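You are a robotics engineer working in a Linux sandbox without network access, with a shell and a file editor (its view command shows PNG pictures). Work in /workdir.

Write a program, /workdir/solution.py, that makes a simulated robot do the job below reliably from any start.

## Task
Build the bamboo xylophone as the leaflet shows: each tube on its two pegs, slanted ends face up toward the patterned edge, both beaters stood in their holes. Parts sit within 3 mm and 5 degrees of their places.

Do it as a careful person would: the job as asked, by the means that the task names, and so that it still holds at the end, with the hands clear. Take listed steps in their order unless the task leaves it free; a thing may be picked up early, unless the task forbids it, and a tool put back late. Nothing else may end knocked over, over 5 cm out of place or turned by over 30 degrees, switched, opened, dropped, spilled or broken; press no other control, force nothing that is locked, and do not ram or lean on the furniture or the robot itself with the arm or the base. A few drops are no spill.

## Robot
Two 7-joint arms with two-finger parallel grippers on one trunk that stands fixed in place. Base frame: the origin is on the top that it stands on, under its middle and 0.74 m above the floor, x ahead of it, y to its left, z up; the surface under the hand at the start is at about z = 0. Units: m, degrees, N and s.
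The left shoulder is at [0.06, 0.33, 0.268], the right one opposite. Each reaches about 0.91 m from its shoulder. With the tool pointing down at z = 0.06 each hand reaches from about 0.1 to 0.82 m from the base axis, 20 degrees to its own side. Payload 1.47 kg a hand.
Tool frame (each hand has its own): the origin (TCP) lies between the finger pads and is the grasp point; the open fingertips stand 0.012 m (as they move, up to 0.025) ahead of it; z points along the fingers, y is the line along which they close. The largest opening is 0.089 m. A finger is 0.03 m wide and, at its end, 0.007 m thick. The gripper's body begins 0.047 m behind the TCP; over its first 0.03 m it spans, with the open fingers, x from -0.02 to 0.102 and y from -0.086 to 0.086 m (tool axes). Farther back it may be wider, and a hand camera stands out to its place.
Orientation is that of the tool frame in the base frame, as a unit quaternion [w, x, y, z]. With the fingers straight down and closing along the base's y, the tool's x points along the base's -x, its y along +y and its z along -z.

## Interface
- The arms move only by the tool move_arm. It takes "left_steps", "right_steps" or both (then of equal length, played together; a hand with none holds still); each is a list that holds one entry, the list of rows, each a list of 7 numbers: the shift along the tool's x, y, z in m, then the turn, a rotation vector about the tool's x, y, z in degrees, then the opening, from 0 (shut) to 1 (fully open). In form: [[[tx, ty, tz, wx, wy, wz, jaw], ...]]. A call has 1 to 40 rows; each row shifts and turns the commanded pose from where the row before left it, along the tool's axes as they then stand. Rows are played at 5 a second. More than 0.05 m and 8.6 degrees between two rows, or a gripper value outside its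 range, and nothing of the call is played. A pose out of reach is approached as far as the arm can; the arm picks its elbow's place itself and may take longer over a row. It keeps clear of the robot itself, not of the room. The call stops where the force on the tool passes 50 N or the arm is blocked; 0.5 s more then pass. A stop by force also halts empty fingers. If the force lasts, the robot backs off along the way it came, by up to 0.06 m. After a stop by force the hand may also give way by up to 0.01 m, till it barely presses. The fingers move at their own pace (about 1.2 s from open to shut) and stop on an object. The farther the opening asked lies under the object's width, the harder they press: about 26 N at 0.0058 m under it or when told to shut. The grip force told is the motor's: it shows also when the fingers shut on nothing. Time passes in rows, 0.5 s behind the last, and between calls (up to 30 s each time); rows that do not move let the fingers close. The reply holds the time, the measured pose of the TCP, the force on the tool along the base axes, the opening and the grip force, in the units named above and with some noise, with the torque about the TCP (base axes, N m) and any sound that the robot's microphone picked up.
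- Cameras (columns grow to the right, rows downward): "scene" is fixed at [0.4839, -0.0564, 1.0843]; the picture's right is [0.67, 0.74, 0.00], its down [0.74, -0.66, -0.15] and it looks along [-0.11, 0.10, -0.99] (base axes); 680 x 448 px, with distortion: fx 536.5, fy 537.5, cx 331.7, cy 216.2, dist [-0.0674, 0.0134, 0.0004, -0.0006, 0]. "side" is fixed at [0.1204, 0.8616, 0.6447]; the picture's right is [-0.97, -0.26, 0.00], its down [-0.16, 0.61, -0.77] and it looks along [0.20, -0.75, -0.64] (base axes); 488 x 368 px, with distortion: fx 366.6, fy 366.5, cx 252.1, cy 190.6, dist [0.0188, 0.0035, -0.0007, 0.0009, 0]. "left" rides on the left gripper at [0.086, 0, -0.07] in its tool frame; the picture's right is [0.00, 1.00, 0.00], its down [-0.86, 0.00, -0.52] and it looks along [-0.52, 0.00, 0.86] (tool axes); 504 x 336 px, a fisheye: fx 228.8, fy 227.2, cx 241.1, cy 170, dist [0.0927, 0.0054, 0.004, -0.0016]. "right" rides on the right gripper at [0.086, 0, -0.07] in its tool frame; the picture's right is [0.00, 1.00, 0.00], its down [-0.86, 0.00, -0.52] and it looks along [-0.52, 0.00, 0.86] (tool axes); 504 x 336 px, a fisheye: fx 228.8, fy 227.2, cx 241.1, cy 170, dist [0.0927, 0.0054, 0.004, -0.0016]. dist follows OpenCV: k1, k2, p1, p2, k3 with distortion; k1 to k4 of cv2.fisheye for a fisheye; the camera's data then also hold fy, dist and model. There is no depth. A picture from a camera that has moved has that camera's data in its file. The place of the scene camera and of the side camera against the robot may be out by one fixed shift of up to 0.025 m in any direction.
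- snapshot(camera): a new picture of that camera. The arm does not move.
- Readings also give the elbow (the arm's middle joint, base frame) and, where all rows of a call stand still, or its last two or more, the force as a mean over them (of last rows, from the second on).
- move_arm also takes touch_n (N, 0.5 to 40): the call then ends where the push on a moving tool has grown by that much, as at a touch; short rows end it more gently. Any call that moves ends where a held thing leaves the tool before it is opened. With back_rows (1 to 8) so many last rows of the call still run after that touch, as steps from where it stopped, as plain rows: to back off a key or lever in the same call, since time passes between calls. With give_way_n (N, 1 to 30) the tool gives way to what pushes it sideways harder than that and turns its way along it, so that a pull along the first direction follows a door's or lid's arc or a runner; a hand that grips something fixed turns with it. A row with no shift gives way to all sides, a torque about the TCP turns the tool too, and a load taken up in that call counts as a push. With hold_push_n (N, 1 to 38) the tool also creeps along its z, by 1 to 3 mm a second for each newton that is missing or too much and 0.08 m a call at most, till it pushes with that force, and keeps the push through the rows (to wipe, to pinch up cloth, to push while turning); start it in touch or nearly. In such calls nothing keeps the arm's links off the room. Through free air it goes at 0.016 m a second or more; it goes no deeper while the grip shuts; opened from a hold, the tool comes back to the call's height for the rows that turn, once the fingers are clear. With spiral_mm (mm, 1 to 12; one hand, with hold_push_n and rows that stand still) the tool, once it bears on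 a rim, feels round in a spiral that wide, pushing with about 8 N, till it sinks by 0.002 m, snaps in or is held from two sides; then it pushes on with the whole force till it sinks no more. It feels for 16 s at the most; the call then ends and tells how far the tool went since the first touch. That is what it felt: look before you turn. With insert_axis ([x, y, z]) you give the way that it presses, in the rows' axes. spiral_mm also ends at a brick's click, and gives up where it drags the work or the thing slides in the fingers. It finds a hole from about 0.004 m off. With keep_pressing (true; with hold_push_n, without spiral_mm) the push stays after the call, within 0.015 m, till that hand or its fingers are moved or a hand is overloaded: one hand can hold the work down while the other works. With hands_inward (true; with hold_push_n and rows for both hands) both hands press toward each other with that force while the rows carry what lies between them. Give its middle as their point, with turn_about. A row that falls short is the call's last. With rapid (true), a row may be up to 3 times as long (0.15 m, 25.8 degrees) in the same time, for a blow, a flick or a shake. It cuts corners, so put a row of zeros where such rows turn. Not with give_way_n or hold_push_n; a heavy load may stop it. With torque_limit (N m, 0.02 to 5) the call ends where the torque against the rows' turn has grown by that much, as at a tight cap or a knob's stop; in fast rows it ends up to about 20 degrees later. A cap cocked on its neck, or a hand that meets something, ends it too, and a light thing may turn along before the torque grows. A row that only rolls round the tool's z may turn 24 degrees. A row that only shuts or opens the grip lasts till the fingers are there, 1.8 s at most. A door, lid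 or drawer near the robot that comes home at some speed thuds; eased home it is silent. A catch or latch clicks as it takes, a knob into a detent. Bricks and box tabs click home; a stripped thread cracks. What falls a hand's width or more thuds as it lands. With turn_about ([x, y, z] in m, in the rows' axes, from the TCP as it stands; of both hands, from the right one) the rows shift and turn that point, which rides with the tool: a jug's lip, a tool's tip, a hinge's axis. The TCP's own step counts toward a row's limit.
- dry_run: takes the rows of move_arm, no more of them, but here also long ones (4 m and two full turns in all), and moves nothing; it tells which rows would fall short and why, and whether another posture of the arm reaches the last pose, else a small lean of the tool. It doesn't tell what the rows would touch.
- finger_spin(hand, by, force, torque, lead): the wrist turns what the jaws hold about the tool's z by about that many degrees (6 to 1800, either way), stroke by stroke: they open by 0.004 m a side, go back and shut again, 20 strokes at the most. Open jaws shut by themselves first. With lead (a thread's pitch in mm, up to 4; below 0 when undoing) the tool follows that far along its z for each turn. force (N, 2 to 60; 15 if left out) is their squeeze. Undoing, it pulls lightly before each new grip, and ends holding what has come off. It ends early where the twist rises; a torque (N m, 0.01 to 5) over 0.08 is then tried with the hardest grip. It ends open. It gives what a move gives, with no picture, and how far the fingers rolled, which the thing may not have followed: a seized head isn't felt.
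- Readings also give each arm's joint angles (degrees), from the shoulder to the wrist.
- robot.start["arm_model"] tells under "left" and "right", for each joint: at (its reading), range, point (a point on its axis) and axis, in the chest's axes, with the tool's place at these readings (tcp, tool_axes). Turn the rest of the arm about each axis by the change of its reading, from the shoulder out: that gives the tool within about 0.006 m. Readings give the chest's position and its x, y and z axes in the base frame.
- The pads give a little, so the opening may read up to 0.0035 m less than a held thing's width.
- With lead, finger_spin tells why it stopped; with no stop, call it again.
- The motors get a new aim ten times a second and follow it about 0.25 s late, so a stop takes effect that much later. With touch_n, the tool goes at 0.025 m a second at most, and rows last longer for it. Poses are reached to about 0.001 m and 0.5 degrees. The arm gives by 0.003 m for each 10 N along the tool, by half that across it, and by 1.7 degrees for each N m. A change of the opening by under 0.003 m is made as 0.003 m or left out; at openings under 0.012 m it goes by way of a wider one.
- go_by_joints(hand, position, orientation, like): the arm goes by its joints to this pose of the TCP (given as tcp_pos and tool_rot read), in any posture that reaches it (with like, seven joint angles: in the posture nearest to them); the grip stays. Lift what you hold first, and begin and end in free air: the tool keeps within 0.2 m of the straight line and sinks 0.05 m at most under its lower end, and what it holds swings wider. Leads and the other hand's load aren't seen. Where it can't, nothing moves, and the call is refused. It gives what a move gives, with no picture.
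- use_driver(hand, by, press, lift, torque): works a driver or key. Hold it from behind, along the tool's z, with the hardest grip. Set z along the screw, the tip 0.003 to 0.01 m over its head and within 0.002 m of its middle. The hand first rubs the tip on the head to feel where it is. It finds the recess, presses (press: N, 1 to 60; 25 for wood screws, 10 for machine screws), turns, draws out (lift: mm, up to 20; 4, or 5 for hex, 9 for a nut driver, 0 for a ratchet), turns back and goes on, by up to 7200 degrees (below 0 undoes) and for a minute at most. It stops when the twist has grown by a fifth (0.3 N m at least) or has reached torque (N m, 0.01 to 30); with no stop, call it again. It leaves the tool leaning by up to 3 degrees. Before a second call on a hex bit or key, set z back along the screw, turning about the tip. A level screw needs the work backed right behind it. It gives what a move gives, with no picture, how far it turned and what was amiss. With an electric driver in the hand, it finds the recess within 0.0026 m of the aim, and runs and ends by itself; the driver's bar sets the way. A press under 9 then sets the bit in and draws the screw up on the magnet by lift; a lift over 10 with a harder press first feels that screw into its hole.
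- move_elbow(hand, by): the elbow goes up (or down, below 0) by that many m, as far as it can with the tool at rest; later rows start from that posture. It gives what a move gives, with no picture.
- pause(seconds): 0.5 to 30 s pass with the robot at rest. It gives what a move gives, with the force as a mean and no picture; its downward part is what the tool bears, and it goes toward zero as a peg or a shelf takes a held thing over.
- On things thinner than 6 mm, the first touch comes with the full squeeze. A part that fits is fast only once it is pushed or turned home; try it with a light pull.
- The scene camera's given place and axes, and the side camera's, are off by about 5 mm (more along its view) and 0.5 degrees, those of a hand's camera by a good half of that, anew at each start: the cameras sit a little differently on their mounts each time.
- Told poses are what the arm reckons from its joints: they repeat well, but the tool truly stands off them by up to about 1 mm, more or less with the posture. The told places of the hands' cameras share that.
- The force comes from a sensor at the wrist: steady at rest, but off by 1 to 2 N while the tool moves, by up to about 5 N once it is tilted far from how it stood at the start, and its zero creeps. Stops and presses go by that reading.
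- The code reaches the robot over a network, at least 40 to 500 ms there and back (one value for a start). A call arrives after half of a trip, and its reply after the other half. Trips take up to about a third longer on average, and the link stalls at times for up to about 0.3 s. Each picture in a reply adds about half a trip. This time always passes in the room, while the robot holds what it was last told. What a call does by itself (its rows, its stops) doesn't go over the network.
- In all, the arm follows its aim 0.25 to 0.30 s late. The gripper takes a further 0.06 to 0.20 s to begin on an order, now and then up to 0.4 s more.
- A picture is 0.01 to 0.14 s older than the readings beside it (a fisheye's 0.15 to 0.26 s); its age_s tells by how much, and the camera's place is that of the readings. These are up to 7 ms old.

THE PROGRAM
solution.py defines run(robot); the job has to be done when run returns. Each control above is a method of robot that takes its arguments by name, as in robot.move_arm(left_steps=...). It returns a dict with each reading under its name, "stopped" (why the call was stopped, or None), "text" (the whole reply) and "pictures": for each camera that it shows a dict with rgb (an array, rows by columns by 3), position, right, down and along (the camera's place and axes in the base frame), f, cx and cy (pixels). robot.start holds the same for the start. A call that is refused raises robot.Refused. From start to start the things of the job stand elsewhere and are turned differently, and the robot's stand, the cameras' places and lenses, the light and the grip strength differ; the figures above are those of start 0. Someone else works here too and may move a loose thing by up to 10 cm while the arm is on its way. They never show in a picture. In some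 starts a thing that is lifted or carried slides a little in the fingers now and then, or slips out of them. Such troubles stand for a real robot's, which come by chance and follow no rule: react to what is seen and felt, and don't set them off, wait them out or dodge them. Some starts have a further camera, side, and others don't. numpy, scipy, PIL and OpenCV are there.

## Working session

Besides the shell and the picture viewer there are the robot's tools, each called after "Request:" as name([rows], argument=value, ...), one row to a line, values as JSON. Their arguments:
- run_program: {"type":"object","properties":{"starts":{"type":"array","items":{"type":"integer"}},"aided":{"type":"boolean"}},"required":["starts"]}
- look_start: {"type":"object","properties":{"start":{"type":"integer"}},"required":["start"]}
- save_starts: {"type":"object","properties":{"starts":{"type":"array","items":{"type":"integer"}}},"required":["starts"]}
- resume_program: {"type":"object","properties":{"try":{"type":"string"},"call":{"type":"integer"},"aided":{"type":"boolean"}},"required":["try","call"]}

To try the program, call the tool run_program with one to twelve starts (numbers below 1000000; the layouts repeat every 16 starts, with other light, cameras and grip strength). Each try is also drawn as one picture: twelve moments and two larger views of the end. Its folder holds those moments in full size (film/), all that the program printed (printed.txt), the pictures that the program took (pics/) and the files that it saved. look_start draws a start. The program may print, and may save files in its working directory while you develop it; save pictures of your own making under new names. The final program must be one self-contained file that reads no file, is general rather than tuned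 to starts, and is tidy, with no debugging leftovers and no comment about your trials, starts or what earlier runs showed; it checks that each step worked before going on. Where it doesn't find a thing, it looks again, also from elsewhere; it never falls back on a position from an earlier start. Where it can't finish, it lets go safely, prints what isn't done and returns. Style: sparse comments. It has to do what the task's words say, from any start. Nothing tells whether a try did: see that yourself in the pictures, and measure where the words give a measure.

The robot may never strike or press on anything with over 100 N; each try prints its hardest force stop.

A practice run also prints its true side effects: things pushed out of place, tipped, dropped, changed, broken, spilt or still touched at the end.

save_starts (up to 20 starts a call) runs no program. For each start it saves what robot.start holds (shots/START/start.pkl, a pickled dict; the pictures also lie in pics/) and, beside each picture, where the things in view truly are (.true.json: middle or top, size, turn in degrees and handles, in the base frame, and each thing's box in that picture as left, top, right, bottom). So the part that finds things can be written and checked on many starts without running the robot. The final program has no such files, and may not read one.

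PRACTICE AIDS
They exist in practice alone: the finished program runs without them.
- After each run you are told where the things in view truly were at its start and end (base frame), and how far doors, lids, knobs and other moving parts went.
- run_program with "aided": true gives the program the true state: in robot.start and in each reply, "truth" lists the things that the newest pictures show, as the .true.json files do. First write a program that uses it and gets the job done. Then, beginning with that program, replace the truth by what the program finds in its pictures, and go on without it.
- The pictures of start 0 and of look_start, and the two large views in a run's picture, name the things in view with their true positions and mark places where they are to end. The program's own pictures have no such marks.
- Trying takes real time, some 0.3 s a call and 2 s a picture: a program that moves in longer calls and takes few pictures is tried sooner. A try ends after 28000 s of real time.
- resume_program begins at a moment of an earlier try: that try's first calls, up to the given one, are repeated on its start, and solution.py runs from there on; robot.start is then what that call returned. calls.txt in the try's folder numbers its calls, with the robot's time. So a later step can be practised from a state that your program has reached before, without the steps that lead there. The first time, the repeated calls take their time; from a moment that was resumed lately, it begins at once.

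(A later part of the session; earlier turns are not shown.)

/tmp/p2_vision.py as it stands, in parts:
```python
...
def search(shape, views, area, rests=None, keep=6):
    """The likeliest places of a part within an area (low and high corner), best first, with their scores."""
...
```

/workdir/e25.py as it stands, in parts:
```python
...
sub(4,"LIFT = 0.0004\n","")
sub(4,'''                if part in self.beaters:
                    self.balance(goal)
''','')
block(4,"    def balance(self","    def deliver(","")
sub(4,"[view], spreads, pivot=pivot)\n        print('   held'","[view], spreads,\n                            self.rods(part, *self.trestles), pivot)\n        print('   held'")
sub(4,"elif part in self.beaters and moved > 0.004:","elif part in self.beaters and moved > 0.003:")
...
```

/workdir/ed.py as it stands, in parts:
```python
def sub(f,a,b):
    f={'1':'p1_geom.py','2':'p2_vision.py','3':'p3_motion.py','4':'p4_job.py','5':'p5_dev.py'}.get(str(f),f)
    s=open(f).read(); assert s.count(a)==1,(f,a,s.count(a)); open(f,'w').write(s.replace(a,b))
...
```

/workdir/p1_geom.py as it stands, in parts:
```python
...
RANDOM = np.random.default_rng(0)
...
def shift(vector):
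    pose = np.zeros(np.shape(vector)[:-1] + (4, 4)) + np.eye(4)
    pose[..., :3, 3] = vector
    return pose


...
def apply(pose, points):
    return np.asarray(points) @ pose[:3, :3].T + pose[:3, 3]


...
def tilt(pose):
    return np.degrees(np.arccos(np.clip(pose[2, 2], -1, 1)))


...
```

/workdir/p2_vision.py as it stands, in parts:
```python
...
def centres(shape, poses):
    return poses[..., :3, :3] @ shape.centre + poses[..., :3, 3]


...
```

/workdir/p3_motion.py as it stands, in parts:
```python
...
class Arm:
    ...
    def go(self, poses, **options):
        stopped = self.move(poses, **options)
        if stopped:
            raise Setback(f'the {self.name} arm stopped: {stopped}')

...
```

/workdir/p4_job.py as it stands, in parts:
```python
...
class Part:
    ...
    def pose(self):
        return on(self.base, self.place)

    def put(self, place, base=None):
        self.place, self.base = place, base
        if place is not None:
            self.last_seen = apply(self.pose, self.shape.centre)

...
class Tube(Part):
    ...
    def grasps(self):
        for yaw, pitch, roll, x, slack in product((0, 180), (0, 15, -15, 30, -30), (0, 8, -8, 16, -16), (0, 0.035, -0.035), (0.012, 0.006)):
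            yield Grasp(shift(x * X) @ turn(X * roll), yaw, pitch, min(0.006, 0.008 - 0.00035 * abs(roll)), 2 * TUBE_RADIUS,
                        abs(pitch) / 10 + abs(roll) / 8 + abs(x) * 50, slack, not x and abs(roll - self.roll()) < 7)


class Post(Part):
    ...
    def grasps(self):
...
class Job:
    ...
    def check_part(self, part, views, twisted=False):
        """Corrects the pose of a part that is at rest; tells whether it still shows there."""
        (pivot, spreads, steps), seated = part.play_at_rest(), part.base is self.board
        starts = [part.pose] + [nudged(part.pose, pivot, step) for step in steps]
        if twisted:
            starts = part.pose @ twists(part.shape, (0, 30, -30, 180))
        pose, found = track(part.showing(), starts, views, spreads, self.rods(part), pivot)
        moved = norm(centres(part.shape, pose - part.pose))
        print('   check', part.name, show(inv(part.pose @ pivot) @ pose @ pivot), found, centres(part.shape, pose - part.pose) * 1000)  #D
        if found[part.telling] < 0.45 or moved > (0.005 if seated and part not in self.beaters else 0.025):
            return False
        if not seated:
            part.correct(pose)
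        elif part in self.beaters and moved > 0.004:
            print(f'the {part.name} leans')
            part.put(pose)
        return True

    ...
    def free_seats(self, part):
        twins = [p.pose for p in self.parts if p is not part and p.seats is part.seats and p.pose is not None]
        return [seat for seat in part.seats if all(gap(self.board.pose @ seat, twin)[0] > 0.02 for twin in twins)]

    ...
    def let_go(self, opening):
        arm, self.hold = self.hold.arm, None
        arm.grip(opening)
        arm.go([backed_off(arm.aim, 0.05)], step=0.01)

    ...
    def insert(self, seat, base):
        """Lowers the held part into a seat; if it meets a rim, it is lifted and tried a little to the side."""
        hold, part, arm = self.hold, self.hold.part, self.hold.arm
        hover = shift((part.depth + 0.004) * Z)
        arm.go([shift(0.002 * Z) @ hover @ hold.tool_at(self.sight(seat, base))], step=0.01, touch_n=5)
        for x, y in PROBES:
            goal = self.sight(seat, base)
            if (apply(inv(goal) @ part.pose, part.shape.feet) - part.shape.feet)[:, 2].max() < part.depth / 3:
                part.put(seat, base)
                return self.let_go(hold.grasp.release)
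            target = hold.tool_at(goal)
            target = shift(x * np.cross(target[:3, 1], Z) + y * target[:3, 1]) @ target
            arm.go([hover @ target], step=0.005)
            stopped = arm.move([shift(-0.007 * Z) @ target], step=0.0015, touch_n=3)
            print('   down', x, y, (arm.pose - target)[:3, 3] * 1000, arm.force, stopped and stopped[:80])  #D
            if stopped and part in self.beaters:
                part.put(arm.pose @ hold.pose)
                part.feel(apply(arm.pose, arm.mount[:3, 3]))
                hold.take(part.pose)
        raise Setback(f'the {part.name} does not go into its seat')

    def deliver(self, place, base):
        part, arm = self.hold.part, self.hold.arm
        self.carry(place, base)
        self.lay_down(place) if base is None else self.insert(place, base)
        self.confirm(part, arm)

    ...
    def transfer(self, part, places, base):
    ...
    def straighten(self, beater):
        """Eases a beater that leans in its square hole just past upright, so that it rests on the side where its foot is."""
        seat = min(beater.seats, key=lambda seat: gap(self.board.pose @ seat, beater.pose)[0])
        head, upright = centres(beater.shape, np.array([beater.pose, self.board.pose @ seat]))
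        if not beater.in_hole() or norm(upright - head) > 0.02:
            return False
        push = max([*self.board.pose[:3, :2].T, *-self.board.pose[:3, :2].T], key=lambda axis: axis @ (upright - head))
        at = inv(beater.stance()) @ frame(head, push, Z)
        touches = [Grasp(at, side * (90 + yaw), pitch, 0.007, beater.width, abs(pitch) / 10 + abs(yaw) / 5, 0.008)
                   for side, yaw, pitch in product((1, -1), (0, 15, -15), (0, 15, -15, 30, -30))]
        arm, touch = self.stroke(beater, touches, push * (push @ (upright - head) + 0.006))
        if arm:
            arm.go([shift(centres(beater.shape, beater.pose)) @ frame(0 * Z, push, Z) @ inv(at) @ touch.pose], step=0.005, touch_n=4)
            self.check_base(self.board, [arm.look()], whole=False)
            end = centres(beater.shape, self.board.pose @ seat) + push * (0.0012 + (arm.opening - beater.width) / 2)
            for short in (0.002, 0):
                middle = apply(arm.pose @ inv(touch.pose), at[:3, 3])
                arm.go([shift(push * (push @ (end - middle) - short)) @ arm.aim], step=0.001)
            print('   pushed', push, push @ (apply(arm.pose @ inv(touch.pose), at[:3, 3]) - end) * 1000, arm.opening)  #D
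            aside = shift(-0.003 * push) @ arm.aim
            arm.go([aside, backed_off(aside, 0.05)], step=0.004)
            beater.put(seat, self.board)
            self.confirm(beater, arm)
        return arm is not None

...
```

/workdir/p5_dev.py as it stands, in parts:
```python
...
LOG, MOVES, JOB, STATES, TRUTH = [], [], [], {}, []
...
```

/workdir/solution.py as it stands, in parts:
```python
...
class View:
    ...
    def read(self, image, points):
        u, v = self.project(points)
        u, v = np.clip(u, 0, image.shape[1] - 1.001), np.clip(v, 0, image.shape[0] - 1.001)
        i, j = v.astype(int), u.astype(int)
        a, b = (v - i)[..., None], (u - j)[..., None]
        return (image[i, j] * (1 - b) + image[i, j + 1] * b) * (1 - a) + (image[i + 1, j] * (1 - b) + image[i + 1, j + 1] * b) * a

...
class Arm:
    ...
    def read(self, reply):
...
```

```bash
cd /workdir && cat t6.py t5.py rs.py sm.py ed.py
```

```text
def truth_of(part):
    mid = apply(part.pose, 0.063 * Z)
    t = min([t for t in TRUTH if t['name'] == 'beater'], key=lambda t: norm(t['centre'] - mid))
    print('      TRUE - est', (t['centre'] - mid) * 1000, 'tilt', t['tilt'], 'est', round(tilt(part.pose), 1), t['foot_top_z'], t['centre'])
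    return t
def TEST(job):
    old = Job.check_hold
    def check_hold(self):
        view = old(self); truth_of(self.hold.part); return view
    Job.check_hold = check_hold
    old2 = Job.check_part
    def check_part(self, part, *a, **k):
        ok = old2(self, part, *a, **k); truth_of(part); return ok
    Job.check_part = check_part
    job.hold = None
    for k in range(7):
        for part in job.beaters:
            if k: part.put(part.pose)
            job.failed += [(part, a, g) for a in job.arms for g in part.grasps() if RANDOM.random() < 0.6]
            job.transfer(part, job.free_seats(part), job.board)
            out = [(part.base is job.board, truth_of(part)['tilt'])]
            while part.base is not job.board and len(out) < 5:
                if not job.straighten(part): out.append('no way'); break
                out.append((part.base is job.board, truth_of(part)['tilt']))
            print('RESULT', out, truth_of(part)['centre'])
    raise SystemExit
def TEST(job):
    arm, part = job.arms[0], job.beaters[0]
    arm.go([shift([-0.06, 0.03, 0.0]) @ arm.aim])
    job.hold = None; part.put(arm.pose @ inv(arm.pose) @ part.pose); part.put(None)
    arm.grip(0.03); arm.robot.pause(seconds=3)
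    views = sum(job.survey().values(), [])
    job.locate(part, views)
    st = part.stance()
    for x, yaw in ((-0.11, 90), (-0.11, 0), (-0.11, -90), (-0.06, 90), (0, 90), (0, -90)):
        pose = flat(st) @ downward([x, 0, 0.075], yaw) @ shift(0.07 * X)
        job.visit(arm, pose)
    job.take_turn(arm)
    raise SystemExit
# rs.py RUN CALL [test.py]: dev solution.py that resumes with the job's state at that call
import sys,pickle,base64,os,numpy as np
run,call=sys.argv[1],int(sys.argv[2]); d=f'runs/{run}'
if os.path.exists(d+'/states.pkl'):
    S=pickle.load(open(d+'/states.pkl','rb')); st=dict(S[call],fixed=S['fixed'],call=call)
else:
    st=pickle.load(open(d+'/made.pkl','rb')); st['call']=call
src=''.join(open(f).read() for f in ('p1_geom.py','p2_vision.py','p3_motion.py','p4_job.py'))
src+="\n\nimport pickle, base64\nRESUME = pickle.loads(base64.b64decode('%s'))\n"%base64.b64encode(pickle.dumps(st)).decode()
if len(sys.argv)>3: src+=open(sys.argv[3]).read()
open('solution.py','w').write(src+open('p5_dev.py').read())
# sm.py RUNPREFIX : one line per part
import sys,glob,re
for pre in sys.argv[1:]:
  for d in sorted(glob.glob(f'runs/{pre}*/dev.txt')):
    out=[d.split('/')[1]]
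    for l in open(d):
        l=re.sub(r'\s*\[pic [^\]]*\]','',l.rstrip()); s=l.strip()
        if l.startswith('=='): out.append('| '+l.split()[1][:3]+(l.split()[2] if l.split()[2] in '12' else ''))
        elif s.startswith('plan'):
            n=re.findall(r'-?[\d.]+',s); out.append(s.split()[2][0]+('*' if 'False' in s else '')+(f'p{float(n[4]):.0f}' if abs(float(n[4]))>1 else ''))
        elif s.startswith('down'): out.append('%.0f'%float(re.findall(r'-?[\d.]+',s)[4]))
        elif s.startswith('dry run'): out.append('x')
        elif s.startswith('refused'): out.append('R')
        elif s and not l.startswith(' ') and not re.match(r'^(leaflet|board|stand|refit|held|groups|mount)',s) and 'Traceback' not in s: out.append('<'+s[-70:]+'>')
    print(' '.join(out))
def sub(f,a,b):
    f={'1':'p1_geom.py','2':'p2_vision.py','3':'p3_motion.py','4':'p4_job.py','5':'p5_dev.py'}.get(str(f),f)
    s=open(f).read(); assert s.count(a)==1,(f,a,s.count(a)); open(f,'w').write(s.replace(a,b))
def block(f,start,end,new):
    f={'1':'p1_geom.py','2':'p2_vision.py','3':'p3_motion.py','4':'p4_job.py','5':'p5_dev.py'}.get(str(f),f)
    s=open(f).read(); assert s.count(start)==1,(start,s.count(start)); a=s.index(start); b=s.index(end,a+1) if end else len(s)
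    open(f,'w').write(s[:a]+new+s[b:])
```

```bash
cd /workdir && mkdir -p bak/c7 && cp p*.py bak/c7/ && ls runs && head -c 600 runs/019*/calls.txt; echo; ls runs/019*; head -5 runs/019*/dev.txt; grep -o "'call': [0-9]*" solution.py | head; python3 - <<'E'
import re,pickle,base64
s=open('solution.py').read()
m=re.search(r"b64decode\('([^']*)'",s)
R=pickle.loads(base64.b64decode(m.group(1)))
print(R['call'], R['hold'], {k:v[1] for k,v in R['parts'].items()})
E
```

```text
002_start5
003_start5
004_start5
005_start0
005_start14
005_start4
005_start5
005_start6
005_start8
006_start5
007_start5
008_start1
008_start2
008_start5
009_start1
009_start3
009_start7
009_start9
010_start7
011_start7
012_start10
012_start11
013_start11
014_start11
015_start11
016_start11
017_start11
018_start11
019_start11
1 0.2 s dry_run
2 2.0 s move_arm
3 2.5 s dry_run
4 4.1 s move_arm
5 8.8 s go_by_joints
6 12.1 s go_by_joints
7 13.5 s pause
8 13.9 s snapshot
9 16.3 s go_by_joints
10 17.8 s pause
11 18.3 s snapshot
12 21.4 s go_by_joints
13 22.8 s pause
14 23.3 s snapshot
15 26.3 s go_by_joints
16 27.8 s pause
17 28.2 s snapshot
18 33.4 s go_by_joints
19 37.8 s go_by_joints
20 39.3 s pause
21 39.8 s snapshot
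22 42.2 s go_by_joints
23 43.7 s pause
24 44.1 s snapshot
25 47.2 s go_by_joints
26 48.6 s pause
27 49.0 s snapshot
28 51.2 s go_by_joints
29 52.6 s pause
30 53.1 s snapshot
31 65.9 s go_by_joints
32 66.3
calls.txt
dev.txt
film
film.png
log.pkl
moves.pkl
pics
printed.txt
solution.py
states.pkl
   options 62 748
   plan True right [  -0.    -0.    18.2 -135.     0.  -180. ] 0.04 [  32.46  -19.45   -1.45  113.02    0.76   87.15 -105.  ] [  49.66   29.58   18.22   89.59  -10.12   62.52 -106.63] height 0.26
   [pic 0 c550 t=1028]   check beater 1 [-0.    0.    0.   -0.    0.39 -0.85] [0.67 0.89 0.  ] [ 1.51 -0.65 -0.05]
      TRUE - est [ 0.09 -0.02  2.18] tilt 2 est 2.4 [0.004, 0.122] [0.376, -0.136, 0.063]
   [pic 1 c553 t=1034]   check beater 1 [ 0.    0.    0.   -0.    0.4  -0.21] [0.67 0.89 0.  ] [ 0.38 -0.69 -0.03]
542 None {'board': None, 'stand': None, 'trestle 1': 'board', 'trestle 2': 'board', 'pink tube': 'board', 'purple tube': 'board', 'blue tube': 'board', 'teal tube': 'board', 'green tube': 'board', 'yellow tube': 'board', 'orange tube': 'board', 'red tube': 'board', 'beater 1': 'stand', 'beater 2': 'stand'}
```

```bash
cd /workdir && python3 - <<'E'
from ed import *
sub(4,"push * (0.0012 + (arm.opening - beater.width) / 2)","push * (0.0024 + (arm.opening - beater.width) / 2)")
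sub(4,"elif part in self.beaters and moved > 0.004:","elif part in self.beaters and moved > 0.0042:")
E
sed -i 's/len(out) < 5/len(out) < 7/' t6.py; python3 rs.py 012_start11 542 t6.py
```

```text
(no output)
```

Request:
resume_program(try="012_start11", call=542, aided=true)

```text
start 11: the program ran to its end; ended at 2768 s after 1050 calls; force stops 0; side effects: none; picture: runs/020_start11/film.png
truly, at the start (base frame, m): xylophone board middle [0.341, 0.082, 0.009], turned -93.0 degrees; trestle middle [0.329, -0.261, 0.07], turned -89.0 degrees; beater middle [0.328, -0.137, 0.063], turned -89.0 degrees; trestle middle [0.377, -0.26, 0.07], turned -89.0 degrees; beater middle [0.376, -0.136, 0.063], turned -89.0 degrees; pink banded bamboo tube middle [0.391, 0.4, 0.009], turned -73.0 degrees; purple banded bamboo tube middle [0.212, -0.229, 0.009], turned 79.0 degrees; blue banded bamboo tube middle [0.543, 0.11, 0.009], turned -162.0 degrees; teal banded bamboo tube middle [0.35, 0.53, 0.009], turned -167.0 degrees; green banded bamboo tube middle [0.169, -0.077, 0.009], turned -21.0 degrees; yellow banded bamboo tube middle [0.169, 0.119, 0.009], turned -148.0 degrees; orange banded bamboo tube middle [0.285, 0.273, 0.009], turned 91.0 degrees; red banded bamboo tube middle [0.229, 0.329, 0.009], turned -101.0 degrees; lantern leaflet middle [0.551, -0.28, 0.133], turned 90.0 degrees; trestle stand middle [0.352, -0.247, 0.009], turned -89.0 degrees; lantern roof middle [0.75, -0.08, 0.031], turned 90.0 degrees
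truly, at the end (base frame, m): xylophone board middle [0.341, 0.082, 0.009], turned -93.0 degrees; trestle middle [0.302, 0.082, 0.07], turned -100.0 degrees; beater middle [0.373, 0.207, 0.063], turned 42.0 degrees; trestle middle [0.381, 0.078, 0.07], turned -87.0 degrees; beater middle [0.324, 0.209, 0.063], turned 42.0 degrees; pink banded bamboo tube middle [0.347, 0.18, 0.066], turned -93.0 degrees; purple banded bamboo tube middle [0.345, 0.151, 0.074], turned -93.0 degrees; blue banded bamboo tube middle [0.344, 0.124, 0.082], turned -93.0 degrees; teal banded bamboo tube middle [0.343, 0.096, 0.09], turned -93.0 degrees; green banded bamboo tube middle [0.341, 0.067, 0.098], turned -93.0 degrees; yellow banded bamboo tube middle [0.339, 0.04, 0.106], turned -93.0 degrees; orange banded bamboo tube middle [0.338, 0.012, 0.114], turned -93.0 degrees; red banded bamboo tube middle [0.337, -0.016, 0.122], turned -93.0 degrees; xylophone leaflet middle [0.559, 0.48, 0.133], turned -90.0 degrees; grooved post middle [0.715, 0.275, 0.073], turned 90.0 degrees; spindle middle [0.715, 0.235, 0.047], turned 90.0 degrees
the beater 2 leans
the beater 2 leans
RESULT [(False, 6), (False, 6), (False, 2), (False, 5), (False, 4), (False, 2), (False, 4)] [0.37, 0.208, 0.063]
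the beater 1 leans
the beater 1 leans
the beater 1 leans
RESULT [(False, 5), (False, 6), (False, 6), (True, 1)] [0.324, 0.21, 0.063]
RESULT [(True, 1)] [0.373, 0.207, 0.063]
cpu 57 pics 219
```

```bash
cd /workdir && grep -e RESULT -e '^   check beater' -e pushed -e 'check beater' runs/020*/dev.txt | sed 's/\[pic [^]]*\]//g' | cut -c1-170 | awk '/pushed/{print; getline; print; next} /RESULT/{print}' | head -120
```

```text
   pushed [-1.    0.06  0.  ] 0.08466189225607025 0.024
   check beater 1 [-0.   -0.   -0.   -0.11 -5.35  1.43] [0.67 0.89 0.  ] [-1.93  9.51 -0.47]
   pushed [-0.06 -1.    0.  ] 0.09316226145903841 0.024
   check beater 1 [ 0.01 -0.   -0.   -0.02  2.82 -0.86] [0.67 0.89 0.  ] [ 1.24 -5.03 -0.13]
   pushed [0.05 1.   0.  ] -0.2280168588208339 0.024
   check beater 1 [ 0.   -0.    0.   -0.06 -2.87  3.3 ] [0.67 0.89 0.  ] [-5.52  5.32 -0.29]
   pushed [ 1.   -0.05  0.  ] -0.6524296695827534 0.024
   check beater 1 [-0.    0.   -0.    0.02 -3.58 -0.6 ] [0.67 0.89 0.  ] [ 1.39  6.21 -0.2 ]
   pushed [-0.05 -1.   -0.  ] 0.1728107166867895 0.024
   check beater 1 [ 0.    0.    0.   -0.04  1.48 -3.13] [0.67 0.89 0.  ] [ 5.33 -2.92 -0.18]
   pushed [-1.    0.06 -0.  ] -0.31928146513295247 0.024
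   check beater 1 [-0.   -0.    0.    0.04  2.01  2.71] [0.67 0.89 0.  ] [-4.95 -3.25 -0.18]
RESULT [(False, 6), (False, 6), (False, 3), (False, 4), (False, 4), (False, 3), (False, 3)] [0.321, 0.208, 0.063]
   pushed [-0.05 -1.   -0.  ] -0.6249989064841095 0.0245
   check beater 2 [ 0.    0.   -0.    0.01  3.79 -5.97] [0.67 0.89 0.  ] [10.09 -7.19 -0.77]
   pushed [-1.    0.05  0.  ] 0.1643161197322682 0.0245
   check beater 2 [ 0.   -0.   -0.    0.09  5.51  1.44] [0.67 0.89 0.  ] [-3.07 -9.5  -0.5 ]
   pushed [0.06 1.   0.  ] -0.3958860938192092 0.0245
   check beater 2 [ 0.    0.    0.   -0.02 -0.99  2.15] [0.67 0.89 0.  ] [-3.68  1.93 -0.09]
RESULT [(False, 7), (False, 7), (False, 6), (True, 2)] [0.372, 0.208, 0.063]
RESULT [(True, 1)] [0.324, 0.21, 0.063]
   pushed [-1.    0.05 -0.  ] 0.05759872396760286 0.0235
   check beater 2 [-0.   -0.01 -0.   -0.03 -2.    1.51] [0.67 0.89 0.  ] [-2.45  3.66 -0.1 ]
   pushed [-0.06 -1.    0.  ] 0.3535711946300587 0.0235
   check beater 2 [0.   0.   0.   0.03 2.65 1.2 ] [0.67 0.89 0.  ] [-2.36 -4.53 -0.13]
   pushed [ 0.06  1.   -0.  ] -0.6241498435714861 0.0235
   check beater 2 [ 0.    0.    0.    0.01 -2.19 -0.12] [0.67 0.89 0.  ] [ 0.41  3.82 -0.07]
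RESULT [(False, 5), (False, 2), (False, 3), (True, 2)] [0.374, 0.209, 0.063]
   pushed [-0.05 -1.    0.  ] 0.06977820201872809 0.0245
   check beater 1 [ 0.    0.   -0.   -0.03  1.45 -3.08] [0.67 0.89 0.  ] [ 5.25 -2.84 -0.17]
   pushed [-1.    0.06 -0.  ] -0.1826265823396001 0.0245
   check beater 1 [ 0.   -0.    0.    0.04  3.36  1.49] [0.67 0.89 0.  ] [-2.95 -5.74 -0.21]
   pushed [0.06 1.   0.  ] 0.1548159650535174 0.0245
   check beater 1 [-0.    0.   -0.   -0.   -1.61  0.3 ] [0.67 0.89 0.  ] [-0.37  2.86 -0.04]
RESULT [(False, 3), (False, 3), (False, 3), (True, 1)] [0.323, 0.211, 0.063]
   pushed [-1.    0.05 -0.  ] -0.613642995038052 0.0245
   check beater 2 [0.   0.   0.   0.26 6.08 3.9 ] [0.67 0.89 0.  ] [ -7.38 -10.27  -0.79]
   pushed [ 0.06  1.   -0.  ] -0.4476481252704002 0.0245
   check beater 2 [ 0.   -0.    0.   -0.01 -0.98  6.07] [0.67 0.89 0.  ] [-10.53   2.29  -0.58]
   pushed [ 1.   -0.05  0.  ] -0.3070547979443974 0.0245
   check beater 2 [-0.   -0.    0.   -0.1   5.46 -1.24] [0.67 0.89 0.  ] [ 1.6  -9.68 -0.48]
   pushed [ 0.06  1.   -0.  ] -0.4505261431021526 0.0245
   check beater 2 [-0.    0.    0.    0.   -0.65 -0.04] [0.67 0.89 0.  ] [ 0.14  1.14 -0.01]
RESULT [(False, 3), (False, 7), (False, 6), (False, 6), (True, 0)] [0.374, 0.208, 0.063]
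RESULT [(True, 1)] [0.323, 0.209, 0.063]
   pushed [ 0.06  1.   -0.  ] 0.02859789920674841 0.0245
   check beater 2 [ 0.   -0.    0.   -0.02 -2.57  0.81] [0.67 0.89 0.  ] [-1.17  4.58 -0.11]
   pushed [-0.06 -1.    0.  ] 0.18038772796613725 0.0245
   check beater 2 [0.   0.   0.   0.01 1.41 0.94] [0.67 0.89 0.  ] [-1.78 -2.38 -0.04]
RESULT [(False, 6), (False, 2), (True, 1)] [0.373, 0.206, 0.063]
RESULT [(True, 0)] [0.324, 0.209, 0.063]
RESULT [(True, 0)] [0.374, 0.207, 0.063]
RESULT [(True, 0)] [0.323, 0.21, 0.063]
   pushed [-0.06 -1.    0.  ] -0.4393009281802292 0.0245
   check beater 2 [-0.   -0.    0.    0.01  1.51  6.13] [0.67 0.89 0.  ] [-10.88  -2.02  -0.61]
   pushed [ 1.   -0.06 -0.  ] 0.6659839053918909 0.0245
   check beater 2 [-0.   -0.   -0.   -0.03  2.05 -1.8 ] [0.67 0.89 0.  ] [ 2.96 -3.77 -0.11]
   pushed [ 0.05  1.   -0.  ] -0.07419672703165502 0.0245
   check beater 2 [ 0.    0.    0.    0.11 -4.06 -2.51] [0.67 0.89 0.  ] [ 4.78  6.87 -0.35]
   pushed [-0.06 -1.    0.  ] -0.19999740448548972 0.0245
   check beater 2 [-0.    0.   -0.   -0.03  1.1  -3.27] [0.67 0.89 0.  ] [ 5.63 -2.24 -0.18]
   pushed [-1.    0.05 -0.  ] -0.3824961645666071 0.0245
   check beater 2 [-0.   -0.    0.    0.04  2.09  1.94] [0.67 0.89 0.  ] [-3.63 -3.45 -0.12]
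   pushed [ 0.06  1.   -0.  ] -0.21888805567816594 0.0245
   check beater 2 [ 0.   -0.    0.   -0.04 -1.4   3.33] [0.67 0.89 0.  ] [-5.7   2.77 -0.2 ]
RESULT [(False, 6), (False, 6), (False, 2), (False, 5), (False, 4), (False, 2), (False, 4)] [0.37, 0.208, 0.063]
   pushed [-0.06 -1.    0.  ] -0.06695098043887926 0.0235
   check beater 1 [ 0.   -0.   -0.    0.02  1.43  6.02] [0.67 0.89 0.  ] [-10.68  -1.94  -0.59]
   pushed [ 1.   -0.05  0.  ] -0.450045504763079 0.0235
   check beater 1 [-0.   -0.   -0.    0.07 -5.35 -0.97] [0.67 0.89 0.  ] [ 2.22  9.27 -0.45]
   pushed [-0.06 -1.   -0.  ] -0.42934858846315993 0.0235
   check beater 1 [ 0.    0.    0.    0.   -0.44 -0.52] [0.67 0.89 0.  ] [ 0.96  0.71 -0.01]
RESULT [(False, 5), (False, 6), (False, 6), (True, 1)] [0.324, 0.21, 0.063]
RESULT [(True, 1)] [0.373, 0.207, 0.063]
```

```bash
cd /workdir && python3 - <<'E'
from ed import *
sub(4,"""                part.put(seat, base)
                return self.let_go(hold.grasp.release)
""","""                if part in self.beaters:
                    self.rest_in_corner(goal, base)
                part.put(seat, base)
                return self.let_go(hold.grasp.release)
""")
sub(4,"""    def deliver(self, place, base):
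""","""    def rest_in_corner(self, goal, base):
        \"\"\"Let go upright, a beater would topple in its wide, square hole; so it is first eased into a corner.\"\"\"
        hold, arm = self.hold, self.hold.arm
        head = centres(hold.part.shape, goal) + base.pose[:3, :3] @ (-0.002, -0.002, 0)
        arm.go([shift(0.002 * Z) @ arm.aim], step=0.001)
        for rise in (0, -0.002):
            offset = head - centres(hold.part.shape, arm.pose @ hold.pose)
            print('   corner', offset * 1000, arm.force)  #D
            arm.go([shift(offset * (1, 1, 0)) @ arm.aim, shift(offset * (1, 1, 0) + rise * Z) @ arm.aim], step=0.001)
        print('   corner', (head - centres(hold.part.shape, arm.pose @ hold.pose)) * 1000, arm.force, base.pose[:3, :3] @ (-2, -2, 0))  #D

    def deliver(self, place, base):
""")
E
cat > t8.py <<'E'
def truth_of(part):
    mid = apply(part.pose, 0.063 * Z)
    t = min([t for t in TRUTH if t['name'] == 'beater'], key=lambda t: norm(t['centre'] - mid))
    print('      TRUE - est', (t['centre'] - mid) * 1000, 'tilt', t['tilt'], 'est', round(tilt(part.pose), 1), t['foot_top_z'], t['centre'])
    return t
def TEST(job):
    job.hold = None
    for k in range(7):
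        for part in job.beaters:
            if k: part.put(part.pose)
            job.failed += [(part, a, g) for a in job.arms for g in part.grasps() if RANDOM.random() < 0.6]
            job.transfer(part, job.free_seats(part), job.board)
            print('RESULT', part.base is job.board, truth_of(part)['tilt'], truth_of(part)['centre'])
    raise SystemExit
E
python3 rs.py 012_start11 542 t8.py
```

```text
(no output)
```

Request:
resume_program(try="012_start11", call=542, aided=true)

```text
start 11: the program ran to its end; ended at 1428 s after 252 calls; force stops 0; side effects: xy mallet1 is still touched; picture: runs/021_start11/film.png
truly, at the start (base frame, m): xylophone board middle [0.341, 0.082, 0.009], turned -93.0 degrees; trestle middle [0.329, -0.261, 0.07], turned -89.0 degrees; beater middle [0.328, -0.137, 0.063], turned -89.0 degrees; trestle middle [0.377, -0.26, 0.07], turned -89.0 degrees; beater middle [0.376, -0.136, 0.063], turned -89.0 degrees; pink banded bamboo tube middle [0.391, 0.4, 0.009], turned -73.0 degrees; purple banded bamboo tube middle [0.212, -0.229, 0.009], turned 79.0 degrees; blue banded bamboo tube middle [0.543, 0.11, 0.009], turned -162.0 degrees; teal banded bamboo tube middle [0.35, 0.53, 0.009], turned -167.0 degrees; green banded bamboo tube middle [0.169, -0.077, 0.009], turned -21.0 degrees; yellow banded bamboo tube middle [0.169, 0.119, 0.009], turned -148.0 degrees; orange banded bamboo tube middle [0.285, 0.273, 0.009], turned 91.0 degrees; red banded bamboo tube middle [0.229, 0.329, 0.009], turned -101.0 degrees; lantern leaflet middle [0.551, -0.28, 0.133], turned 90.0 degrees; trestle stand middle [0.352, -0.247, 0.009], turned -89.0 degrees; lantern roof middle [0.75, -0.08, 0.031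], turned 90.0 degrees
truly, at the end (base frame, m): xylophone board middle [0.341, 0.082, 0.009], turned -93.0 degrees; trestle middle [0.301, 0.082, 0.07], turned -100.0 degrees; beater middle [0.378, 0.208, 0.063], turned -48.0 degrees; trestle middle [0.381, 0.078, 0.07], turned -86.0 degrees; beater middle [0.323, 0.21, 0.063], turned -48.0 degrees; pink banded bamboo tube middle [0.346, 0.18, 0.066], turned -92.0 degrees; purple banded bamboo tube middle [0.345, 0.151, 0.074], turned -92.0 degrees; blue banded bamboo tube middle [0.344, 0.124, 0.082], turned -93.0 degrees; teal banded bamboo tube middle [0.342, 0.096, 0.09], turned -93.0 degrees; green banded bamboo tube middle [0.341, 0.067, 0.098], turned -93.0 degrees; yellow banded bamboo tube middle [0.338, 0.04, 0.106], turned -93.0 degrees; orange banded bamboo tube middle [0.338, 0.012, 0.114], turned -93.0 degrees; red banded bamboo tube middle [0.337, -0.016, 0.122], turned -93.0 degrees; xylophone leaflet middle [0.559, 0.48, 0.133], turned -90.0 degrees; grooved post middle [0.715, 0.275, 0.073], turned 90.0 degrees; spindle middle [0.715, 0.235, 0.047], turned 90.0 degrees
RESULT False 7 [0.37, 0.212, 0.063]
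RESULT True 2 [0.322, 0.212, 0.063]
RESULT True 2 [0.372, 0.209, 0.063]
RESULT True 2 [0.322, 0.212, 0.063]
the beater 2 leans
RESULT False 6 [0.378, 0.208, 0.063]
Traceback (most recent call last):
<run_path>.Setback: the board is not where it was
cpu 18 pics 49
```

```bash
cd /workdir && cat runs/021*/dev.txt | sed 's/\[pic [^]]*\]//g' | cut -c1-170 | grep -e plan -e corner -e RESULT -e 'check beater' -e down | awk '/corner/{c++} /plan/{print substr($0,1,70); c=0} /corner/{print} /check/{if(c)print} /RESULT/{print}' | head -120
```

```text
   plan True right [  -0.    -0.    18.2 -135.     0.  -180. ] 0.04 [ 
   corner [-0.23  1.76 -1.79] [-0.1 -0.4  0.9]
   corner [-0.36  0.35 -1.49] [ 0.1 -2.4  1.2]
   corner [ 0.64 -0.18  0.21] [-0.3 -1.4  2.4] [-1.88  2.11  0.  ]
   check beater 1 [-0.   -0.    0.   -0.   -2.28  0.14] [0.67 0.89 0.  ] [-2.85  2.81 -0.08]
RESULT True 2 [0.322, 0.211, 0.063]
   plan True right [ -0.    0.   18.2 180.    0.  180. ] 0.07 [ 35.54 
   corner [-1.28  0.53 -2.44] [ 0.  -1.1  1.6]
   corner [ 0.3  -0.23 -2.15] [ 1.4 -0.2  1.3]
   corner [-0.15  0.71  0.25] [ 0.5 -0.3  1.9] [-1.89  2.1   0.  ]
   check beater 2 [-0.   -0.   -0.    0.11 -6.58 -1.12] [0.67 0.89 0.  ] [-6.29  9.87 -0.68]
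RESULT False 7 [0.37, 0.212, 0.063]
   plan True left [  0.    0.   18.2  90.    0.  180. ] 0.3 [ 25.37 -3
   corner [-1.55  1.95 -2.1 ] [ 0.  -0.2  0. ]
   corner [-0.66  0.76 -2.2 ] [ 0.8 -1.5 -0.3]
   corner [ 0.61 -0.35 -0.1 ] [ 0.4 -1.2  3.6] [-1.89  2.11 -0.  ]
   check beater 1 [-0.    0.   -0.    0.   -2.27  0.13] [0.67 0.89 0.  ] [-2.84  2.81 -0.08]
RESULT True 2 [0.322, 0.212, 0.063]
   plan True left [  0.    0.   18.2  45.    0.  180. ] 0.04 [ 19.38 -
   corner [-0.75  1.61 -1.91] [-0.1 -0.4  0. ]
   corner [-0.54  0.35 -2.21] [-0.1 -2.2  0.1]
   corner [ 0.09 -0.31 -0.81] [ 0.  -2.5  1.4] [-1.89  2.1   0.  ]
   check beater 2 [ 0.   -0.    0.   -0.   -2.37  0.22] [0.67 0.89 0.  ] [-3.07  2.84 -0.09]
RESULT True 2 [0.372, 0.209, 0.063]
   plan True left [  0.    0.   18.2  90.    0.  180. ] 0.0 [ 23.6  -3
   corner [-1.78  1.76 -2.33] [ 0.  -0.3  0.3]
   corner [-0.74  0.21 -2.23] [ 0.8 -1.4  0.3]
   corner [ 0.23  0.2  -0.74] [ 0.9 -2.2  1.3] [-1.88  2.11 -0.  ]
   check beater 1 [-0.01  0.   -0.    0.   -2.37  0.17] [0.67 0.89 0.  ] [-3.    2.9  -0.09]
RESULT True 2 [0.322, 0.212, 0.063]
   plan True left [  0.    0.   18.2  45.    0.  180. ] 0.0 [ 20.56 -2
   corner [-1.55  2.28 -1.88] [-0.1 -0.1  0.3]
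   corner [-0.22  0.26 -1.98] [ 0.6 -1.4  0.3]
   corner [-0.15 -0.12 -0.08] [ 0.1 -0.8  0.7] [-1.9  2.1  0. ]
   check beater 2 [ 0.    0.01 -0.   -0.14  3.12 -4.26] [0.67 0.89 0.  ] [ 9.21  0.91 -0.43]
RESULT False 6 [0.378, 0.208, 0.063]
   plan True right [  4.61  -4.61  21.22 135.   -15.   180.  ] 1.85 [ 
```

```bash
cd /workdir && cat runs/021*/dev.txt | cut -c1-190 | tail -62
```

```text
   gripped 0.0155 [ 0.  -0.3  0.7] [ 0.26 -0.57 -0.13  0.11  0.04 -0.08]
   [pic 38 c746 t=1348]   held [ 0.09 -0.02  0.   -0.14 -0.13  0.13] [0.87 0.53 0.62] 0.0155
   [pic 39 c750 t=1353]   held [ 0.03 -0.01 -0.   -0.    0.02  0.  ] [0.87 0.47 0.62] 0.0155
   base board [-0.07 -0.04  0.1   0.01  0.01 -0.  ] [0.85 0.82 0.  ]
   align [ 0.19  0.46 28.9  -0.   -0.18  0.09]
   [pic 40 c753 t=1357]   held [ 0.04  0.08  0.   -0.04 -0.17  0.04] [0.87 0.53 0.62] 0.0155
   base board [-0.02 -0.26 -0.05  0.03  0.01  0.02] [0.72 0.54 0.  ]
   align [-0.    0.38 19.8  -0.03 -0.01 -0.01]
   down 0.0 0.0 [-0.03 -0.11 -0.  ] [ 0.  -0.2  0.9] stopped in row 15 (left hand): the force on the tool changed by as much as was a
   felt 3.8568424622892805 4.0
   [pic 41 c757 t=1364]   held [-0.06 -0.23  0.    0.01  0.21 -0.01] [0.  0.8 0. ] 0.0155
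   base board [-0.06  0.79  0.11  0.14  0.   -0.02] [0.79 0.   0.  ]
   align [-0.12  0.15  0.08 -0.17 -0.11  0.22]
   corner [-1.55  2.28 -1.88] [-0.1 -0.1  0.3]
   corner [-0.22  0.26 -1.98] [ 0.6 -1.4  0.3]
   corner [-0.15 -0.12 -0.08] [ 0.1 -0.8  0.7] [-1.9  2.1  0. ]
   [pic 42 c764 t=1375]   base board [-0.14 -0.03  0.05 -0.19 -0.    0.  ] [0.72 0.   0.  ]
   check beater 2 [ 0.    0.01 -0.   -0.14  3.12 -4.26] [0.67 0.89 0.  ] [ 9.21  0.91 -0.43]
the beater 2 leans
      TRUE - est [-0.24  0.12  0.21] tilt 6 est 5.3 [0.003, 0.123] [0.378, 0.208, 0.063]
      TRUE - est [-0.24  0.12  0.21] tilt 6 est 5.3 [0.003, 0.123] [0.378, 0.208, 0.063]
RESULT False 6 [0.378, 0.208, 0.063]
   options 76 372
   plan True right [  4.61  -4.61  21.22 135.   -15.   180.  ] 1.85 [ 57.5    5.15   3.96  91.76   6.44  69.62 -27.  ] [ 58.    18.59   4.47 108.48   7.57  39.57 -30.08] height 0.17
   [pic 43 c773 t=1395]   check beater 1 [ 0.   -0.    0.   -0.01 -2.13  0.44] [0.   0.89 0.  ] [-3.08  2.27 -0.07]
   [pic 44 c776 t=1400]   check beater 1 [-0.   -0.    0.    0.   -0.01 -0.04] [0.67 0.89 0.  ] [0.04 0.05 0.  ]
   at pick [-0.29  0.74  0.76  0.03 -0.08 -0.11] [-0.1 -0.6  1.1]
   gripped 0.0155 [ 0.7 -0.9  2.6] [-0.04  0.49 -0.74  0.09  0.02 -0.36]
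   [pic 45 c783 t=1411]   held [ 0.76  0.18  0.   -0.17  0.22  0.31] [0.77 0.8  0.62] 0.0155
   [pic 46 c787 t=1416]   held [-0.02 -0.04  0.   -0.01  0.11  0.02] [0.8  0.8  0.62] 0.0155
   base board [ 0.11 -0.59  0.07  0.06  0.01  0.  ] [0.65 0.86 0.  ]
   align [ 0.36  0.94 28.73 -0.05  0.09  0.21]
   [pic 47 c790 t=1419]   held [-0.03  0.03 -0.    0.02 -0.19 -0.04] [0.83 0.8  0.62] 0.0155
   base board [ 0.   -0.24  0.09 -0.13  0.01  0.  ] [0.5  0.28 0.  ]
   align [ 0.01 -0.16 19.83  0.08 -0.09  0.09]
   down 0.0 0.0 [-0.   -0.01  0.73] [ 0.1 -0.4  2.1] stopped in row 15 (right hand): the force on the tool changed by as much as was 
   felt 4.932818629135571 4.0
   [pic 48 c794 t=1427]   held [ 0.11  0.02 -0.    0.01  0.26 -0.01] [0.  0.8 0. ] 0.0155
   base board [ 0.6   0.4  -0.1   0.17 -0.01 -0.01] [0.44 0.1  0.  ]
Traceback (most recent call last):
  File "solution.py", line 1753, in run
    _run(robot)
    ~~~~^^^^^^^
  File "solution.py", line 1664, in run
    job = Job(robot)
  File "solution.py", line 1746, in _new
    if 'TEST' in globals(): TEST(self)
                            ~~~~^^^^^^
  File "solution.py", line 1688, in TEST
    job.transfer(part, job.free_seats(part), job.board)
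    ~~~~~~~~~~~~^^^^^^^^^^^^^^^^^^^^^^^^^^^^^^^^^^^^^^^
  File "solution.py", line 1565, in transfer
    self.deliver(place, base)
    ~~~~~~~~~~~~^^^^^^^^^^^^^
  File "solution.py", line 1536, in deliver
    self.lay_down(place) if base is None else self.insert(place, base)
                                              ~~~~~~~~~~~^^^^^^^^^^^^^
  File "solution.py", line 1505, in insert
    goal = self.sight(seat, base)
  File "solution.py", line 1495, in sight
    raise Setback(f'the {base.name} is not where it was')
<run_path>.Setback: the board is not where it was
```

```bash
cd /workdir && cat pv.py dv.py && python3 pv.py 021_start11 1.6 2 47:board 48:board 41:board 40:board
```

```text
# pv.py run scale cols pic[:names[:from]] ...
from dv import *
import sys
L=runlog(sys.argv[1]); s=float(sys.argv[2]); ims=[]
for a in sys.argv[4:]:
    a=a.split(':'); k=int(a[0]); v=lv(L,k); P=L[min(int(a[2]) if len(a)>2 else k+1,len(L)-1)]['parts']
    names=[n for n in P if len(a)>1 and any(x and x in n for x in a[1].split(','))]
    im=draw(v,[(SH[n],P[n]) for n in names if P[n] is not None],s=s,crop=False); cv2.putText(im,str(k),(5,20),0,0.7,(0,255,255),2); ims.append(im)
sheet(ims,'o',cols=int(sys.argv[3]))
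import pickle, numpy as np, cv2
exec(open('p1_geom.py').read()); exec(open('p2_vision.py').read())
from geo import save, sheet, gam
np.set_printoptions(precision=2,suppress=True,linewidth=170)
def mkview(p,mount=np.eye(4)):
    h=p['name']; T=shift(p['pose'][h][0]); T[:3,:3]=p['pose'][h][1]
    if norm(mount[:3,3])<0.05: mount=inv(T)@frame(p['position'],p['right'],np.array(p['along']))@mount
    return View(p,T,p['width'][h],mount)
def show(pose): return np.r_[pose[:3,3]*1000,Rotation.from_matrix(pose[:3,:3]).as_euler('ZYX',degrees=True)]
def draw(v,items,s=3,others=NO_RODS,crop=True,mask=False):
    im=gam(np.clip(v.rgb*130,0,255).astype(np.uint8))
    if mask: im=(im*(0.6+0.4*v.mask[...,None])).astype(np.uint8)
    im=cv2.resize(im,None,fx=s,fy=s,interpolation=cv2.INTER_CUBIC); U=[]
    for sh,pose in items:
        P,N,C,G=v.outline(sh,pose,others)
        if not len(P): continue
        off,px=v.edges(P,N,C,2)
        u,w=v.project(P); u=(u+.5)*s-.5; w=(w+.5)*s-.5; U.append(np.c_[u,w])
        for a,b,o in zip(u,w,off):
            cv2.circle(im,(int(round(a)),int(round(b))),1,(255,0,0) if np.isnan(o) else (0,255,0) if abs(o)<0.9 else (0,0,255),-1)
    if crop and U:
        U=np.vstack(U); a=np.maximum(U.min(0)-25,0).astype(int); b=(U.max(0)+25).astype(int); im=im[a[1]:b[1],a[0]:b[0]]
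    return np.ascontiguousarray(im)
SH={'board':board_shape(),'stand':stand_shape()}
for k in range(2): SH[f'trestle {k+1}']=trestle_shape(); SH[f'beater {k+1}']=beater_shape()
for k in range(8): SH[f'{NAMES[k]} tube']=tube_shape(k)
def runlog(r):
    import glob
    return pickle.load(open(sorted(glob.glob(f'runs/{r}*/log.pkl'),key=len)[0],'rb'))
def lv(L,k): return mkview(L[k],L[k]['mount'])
```

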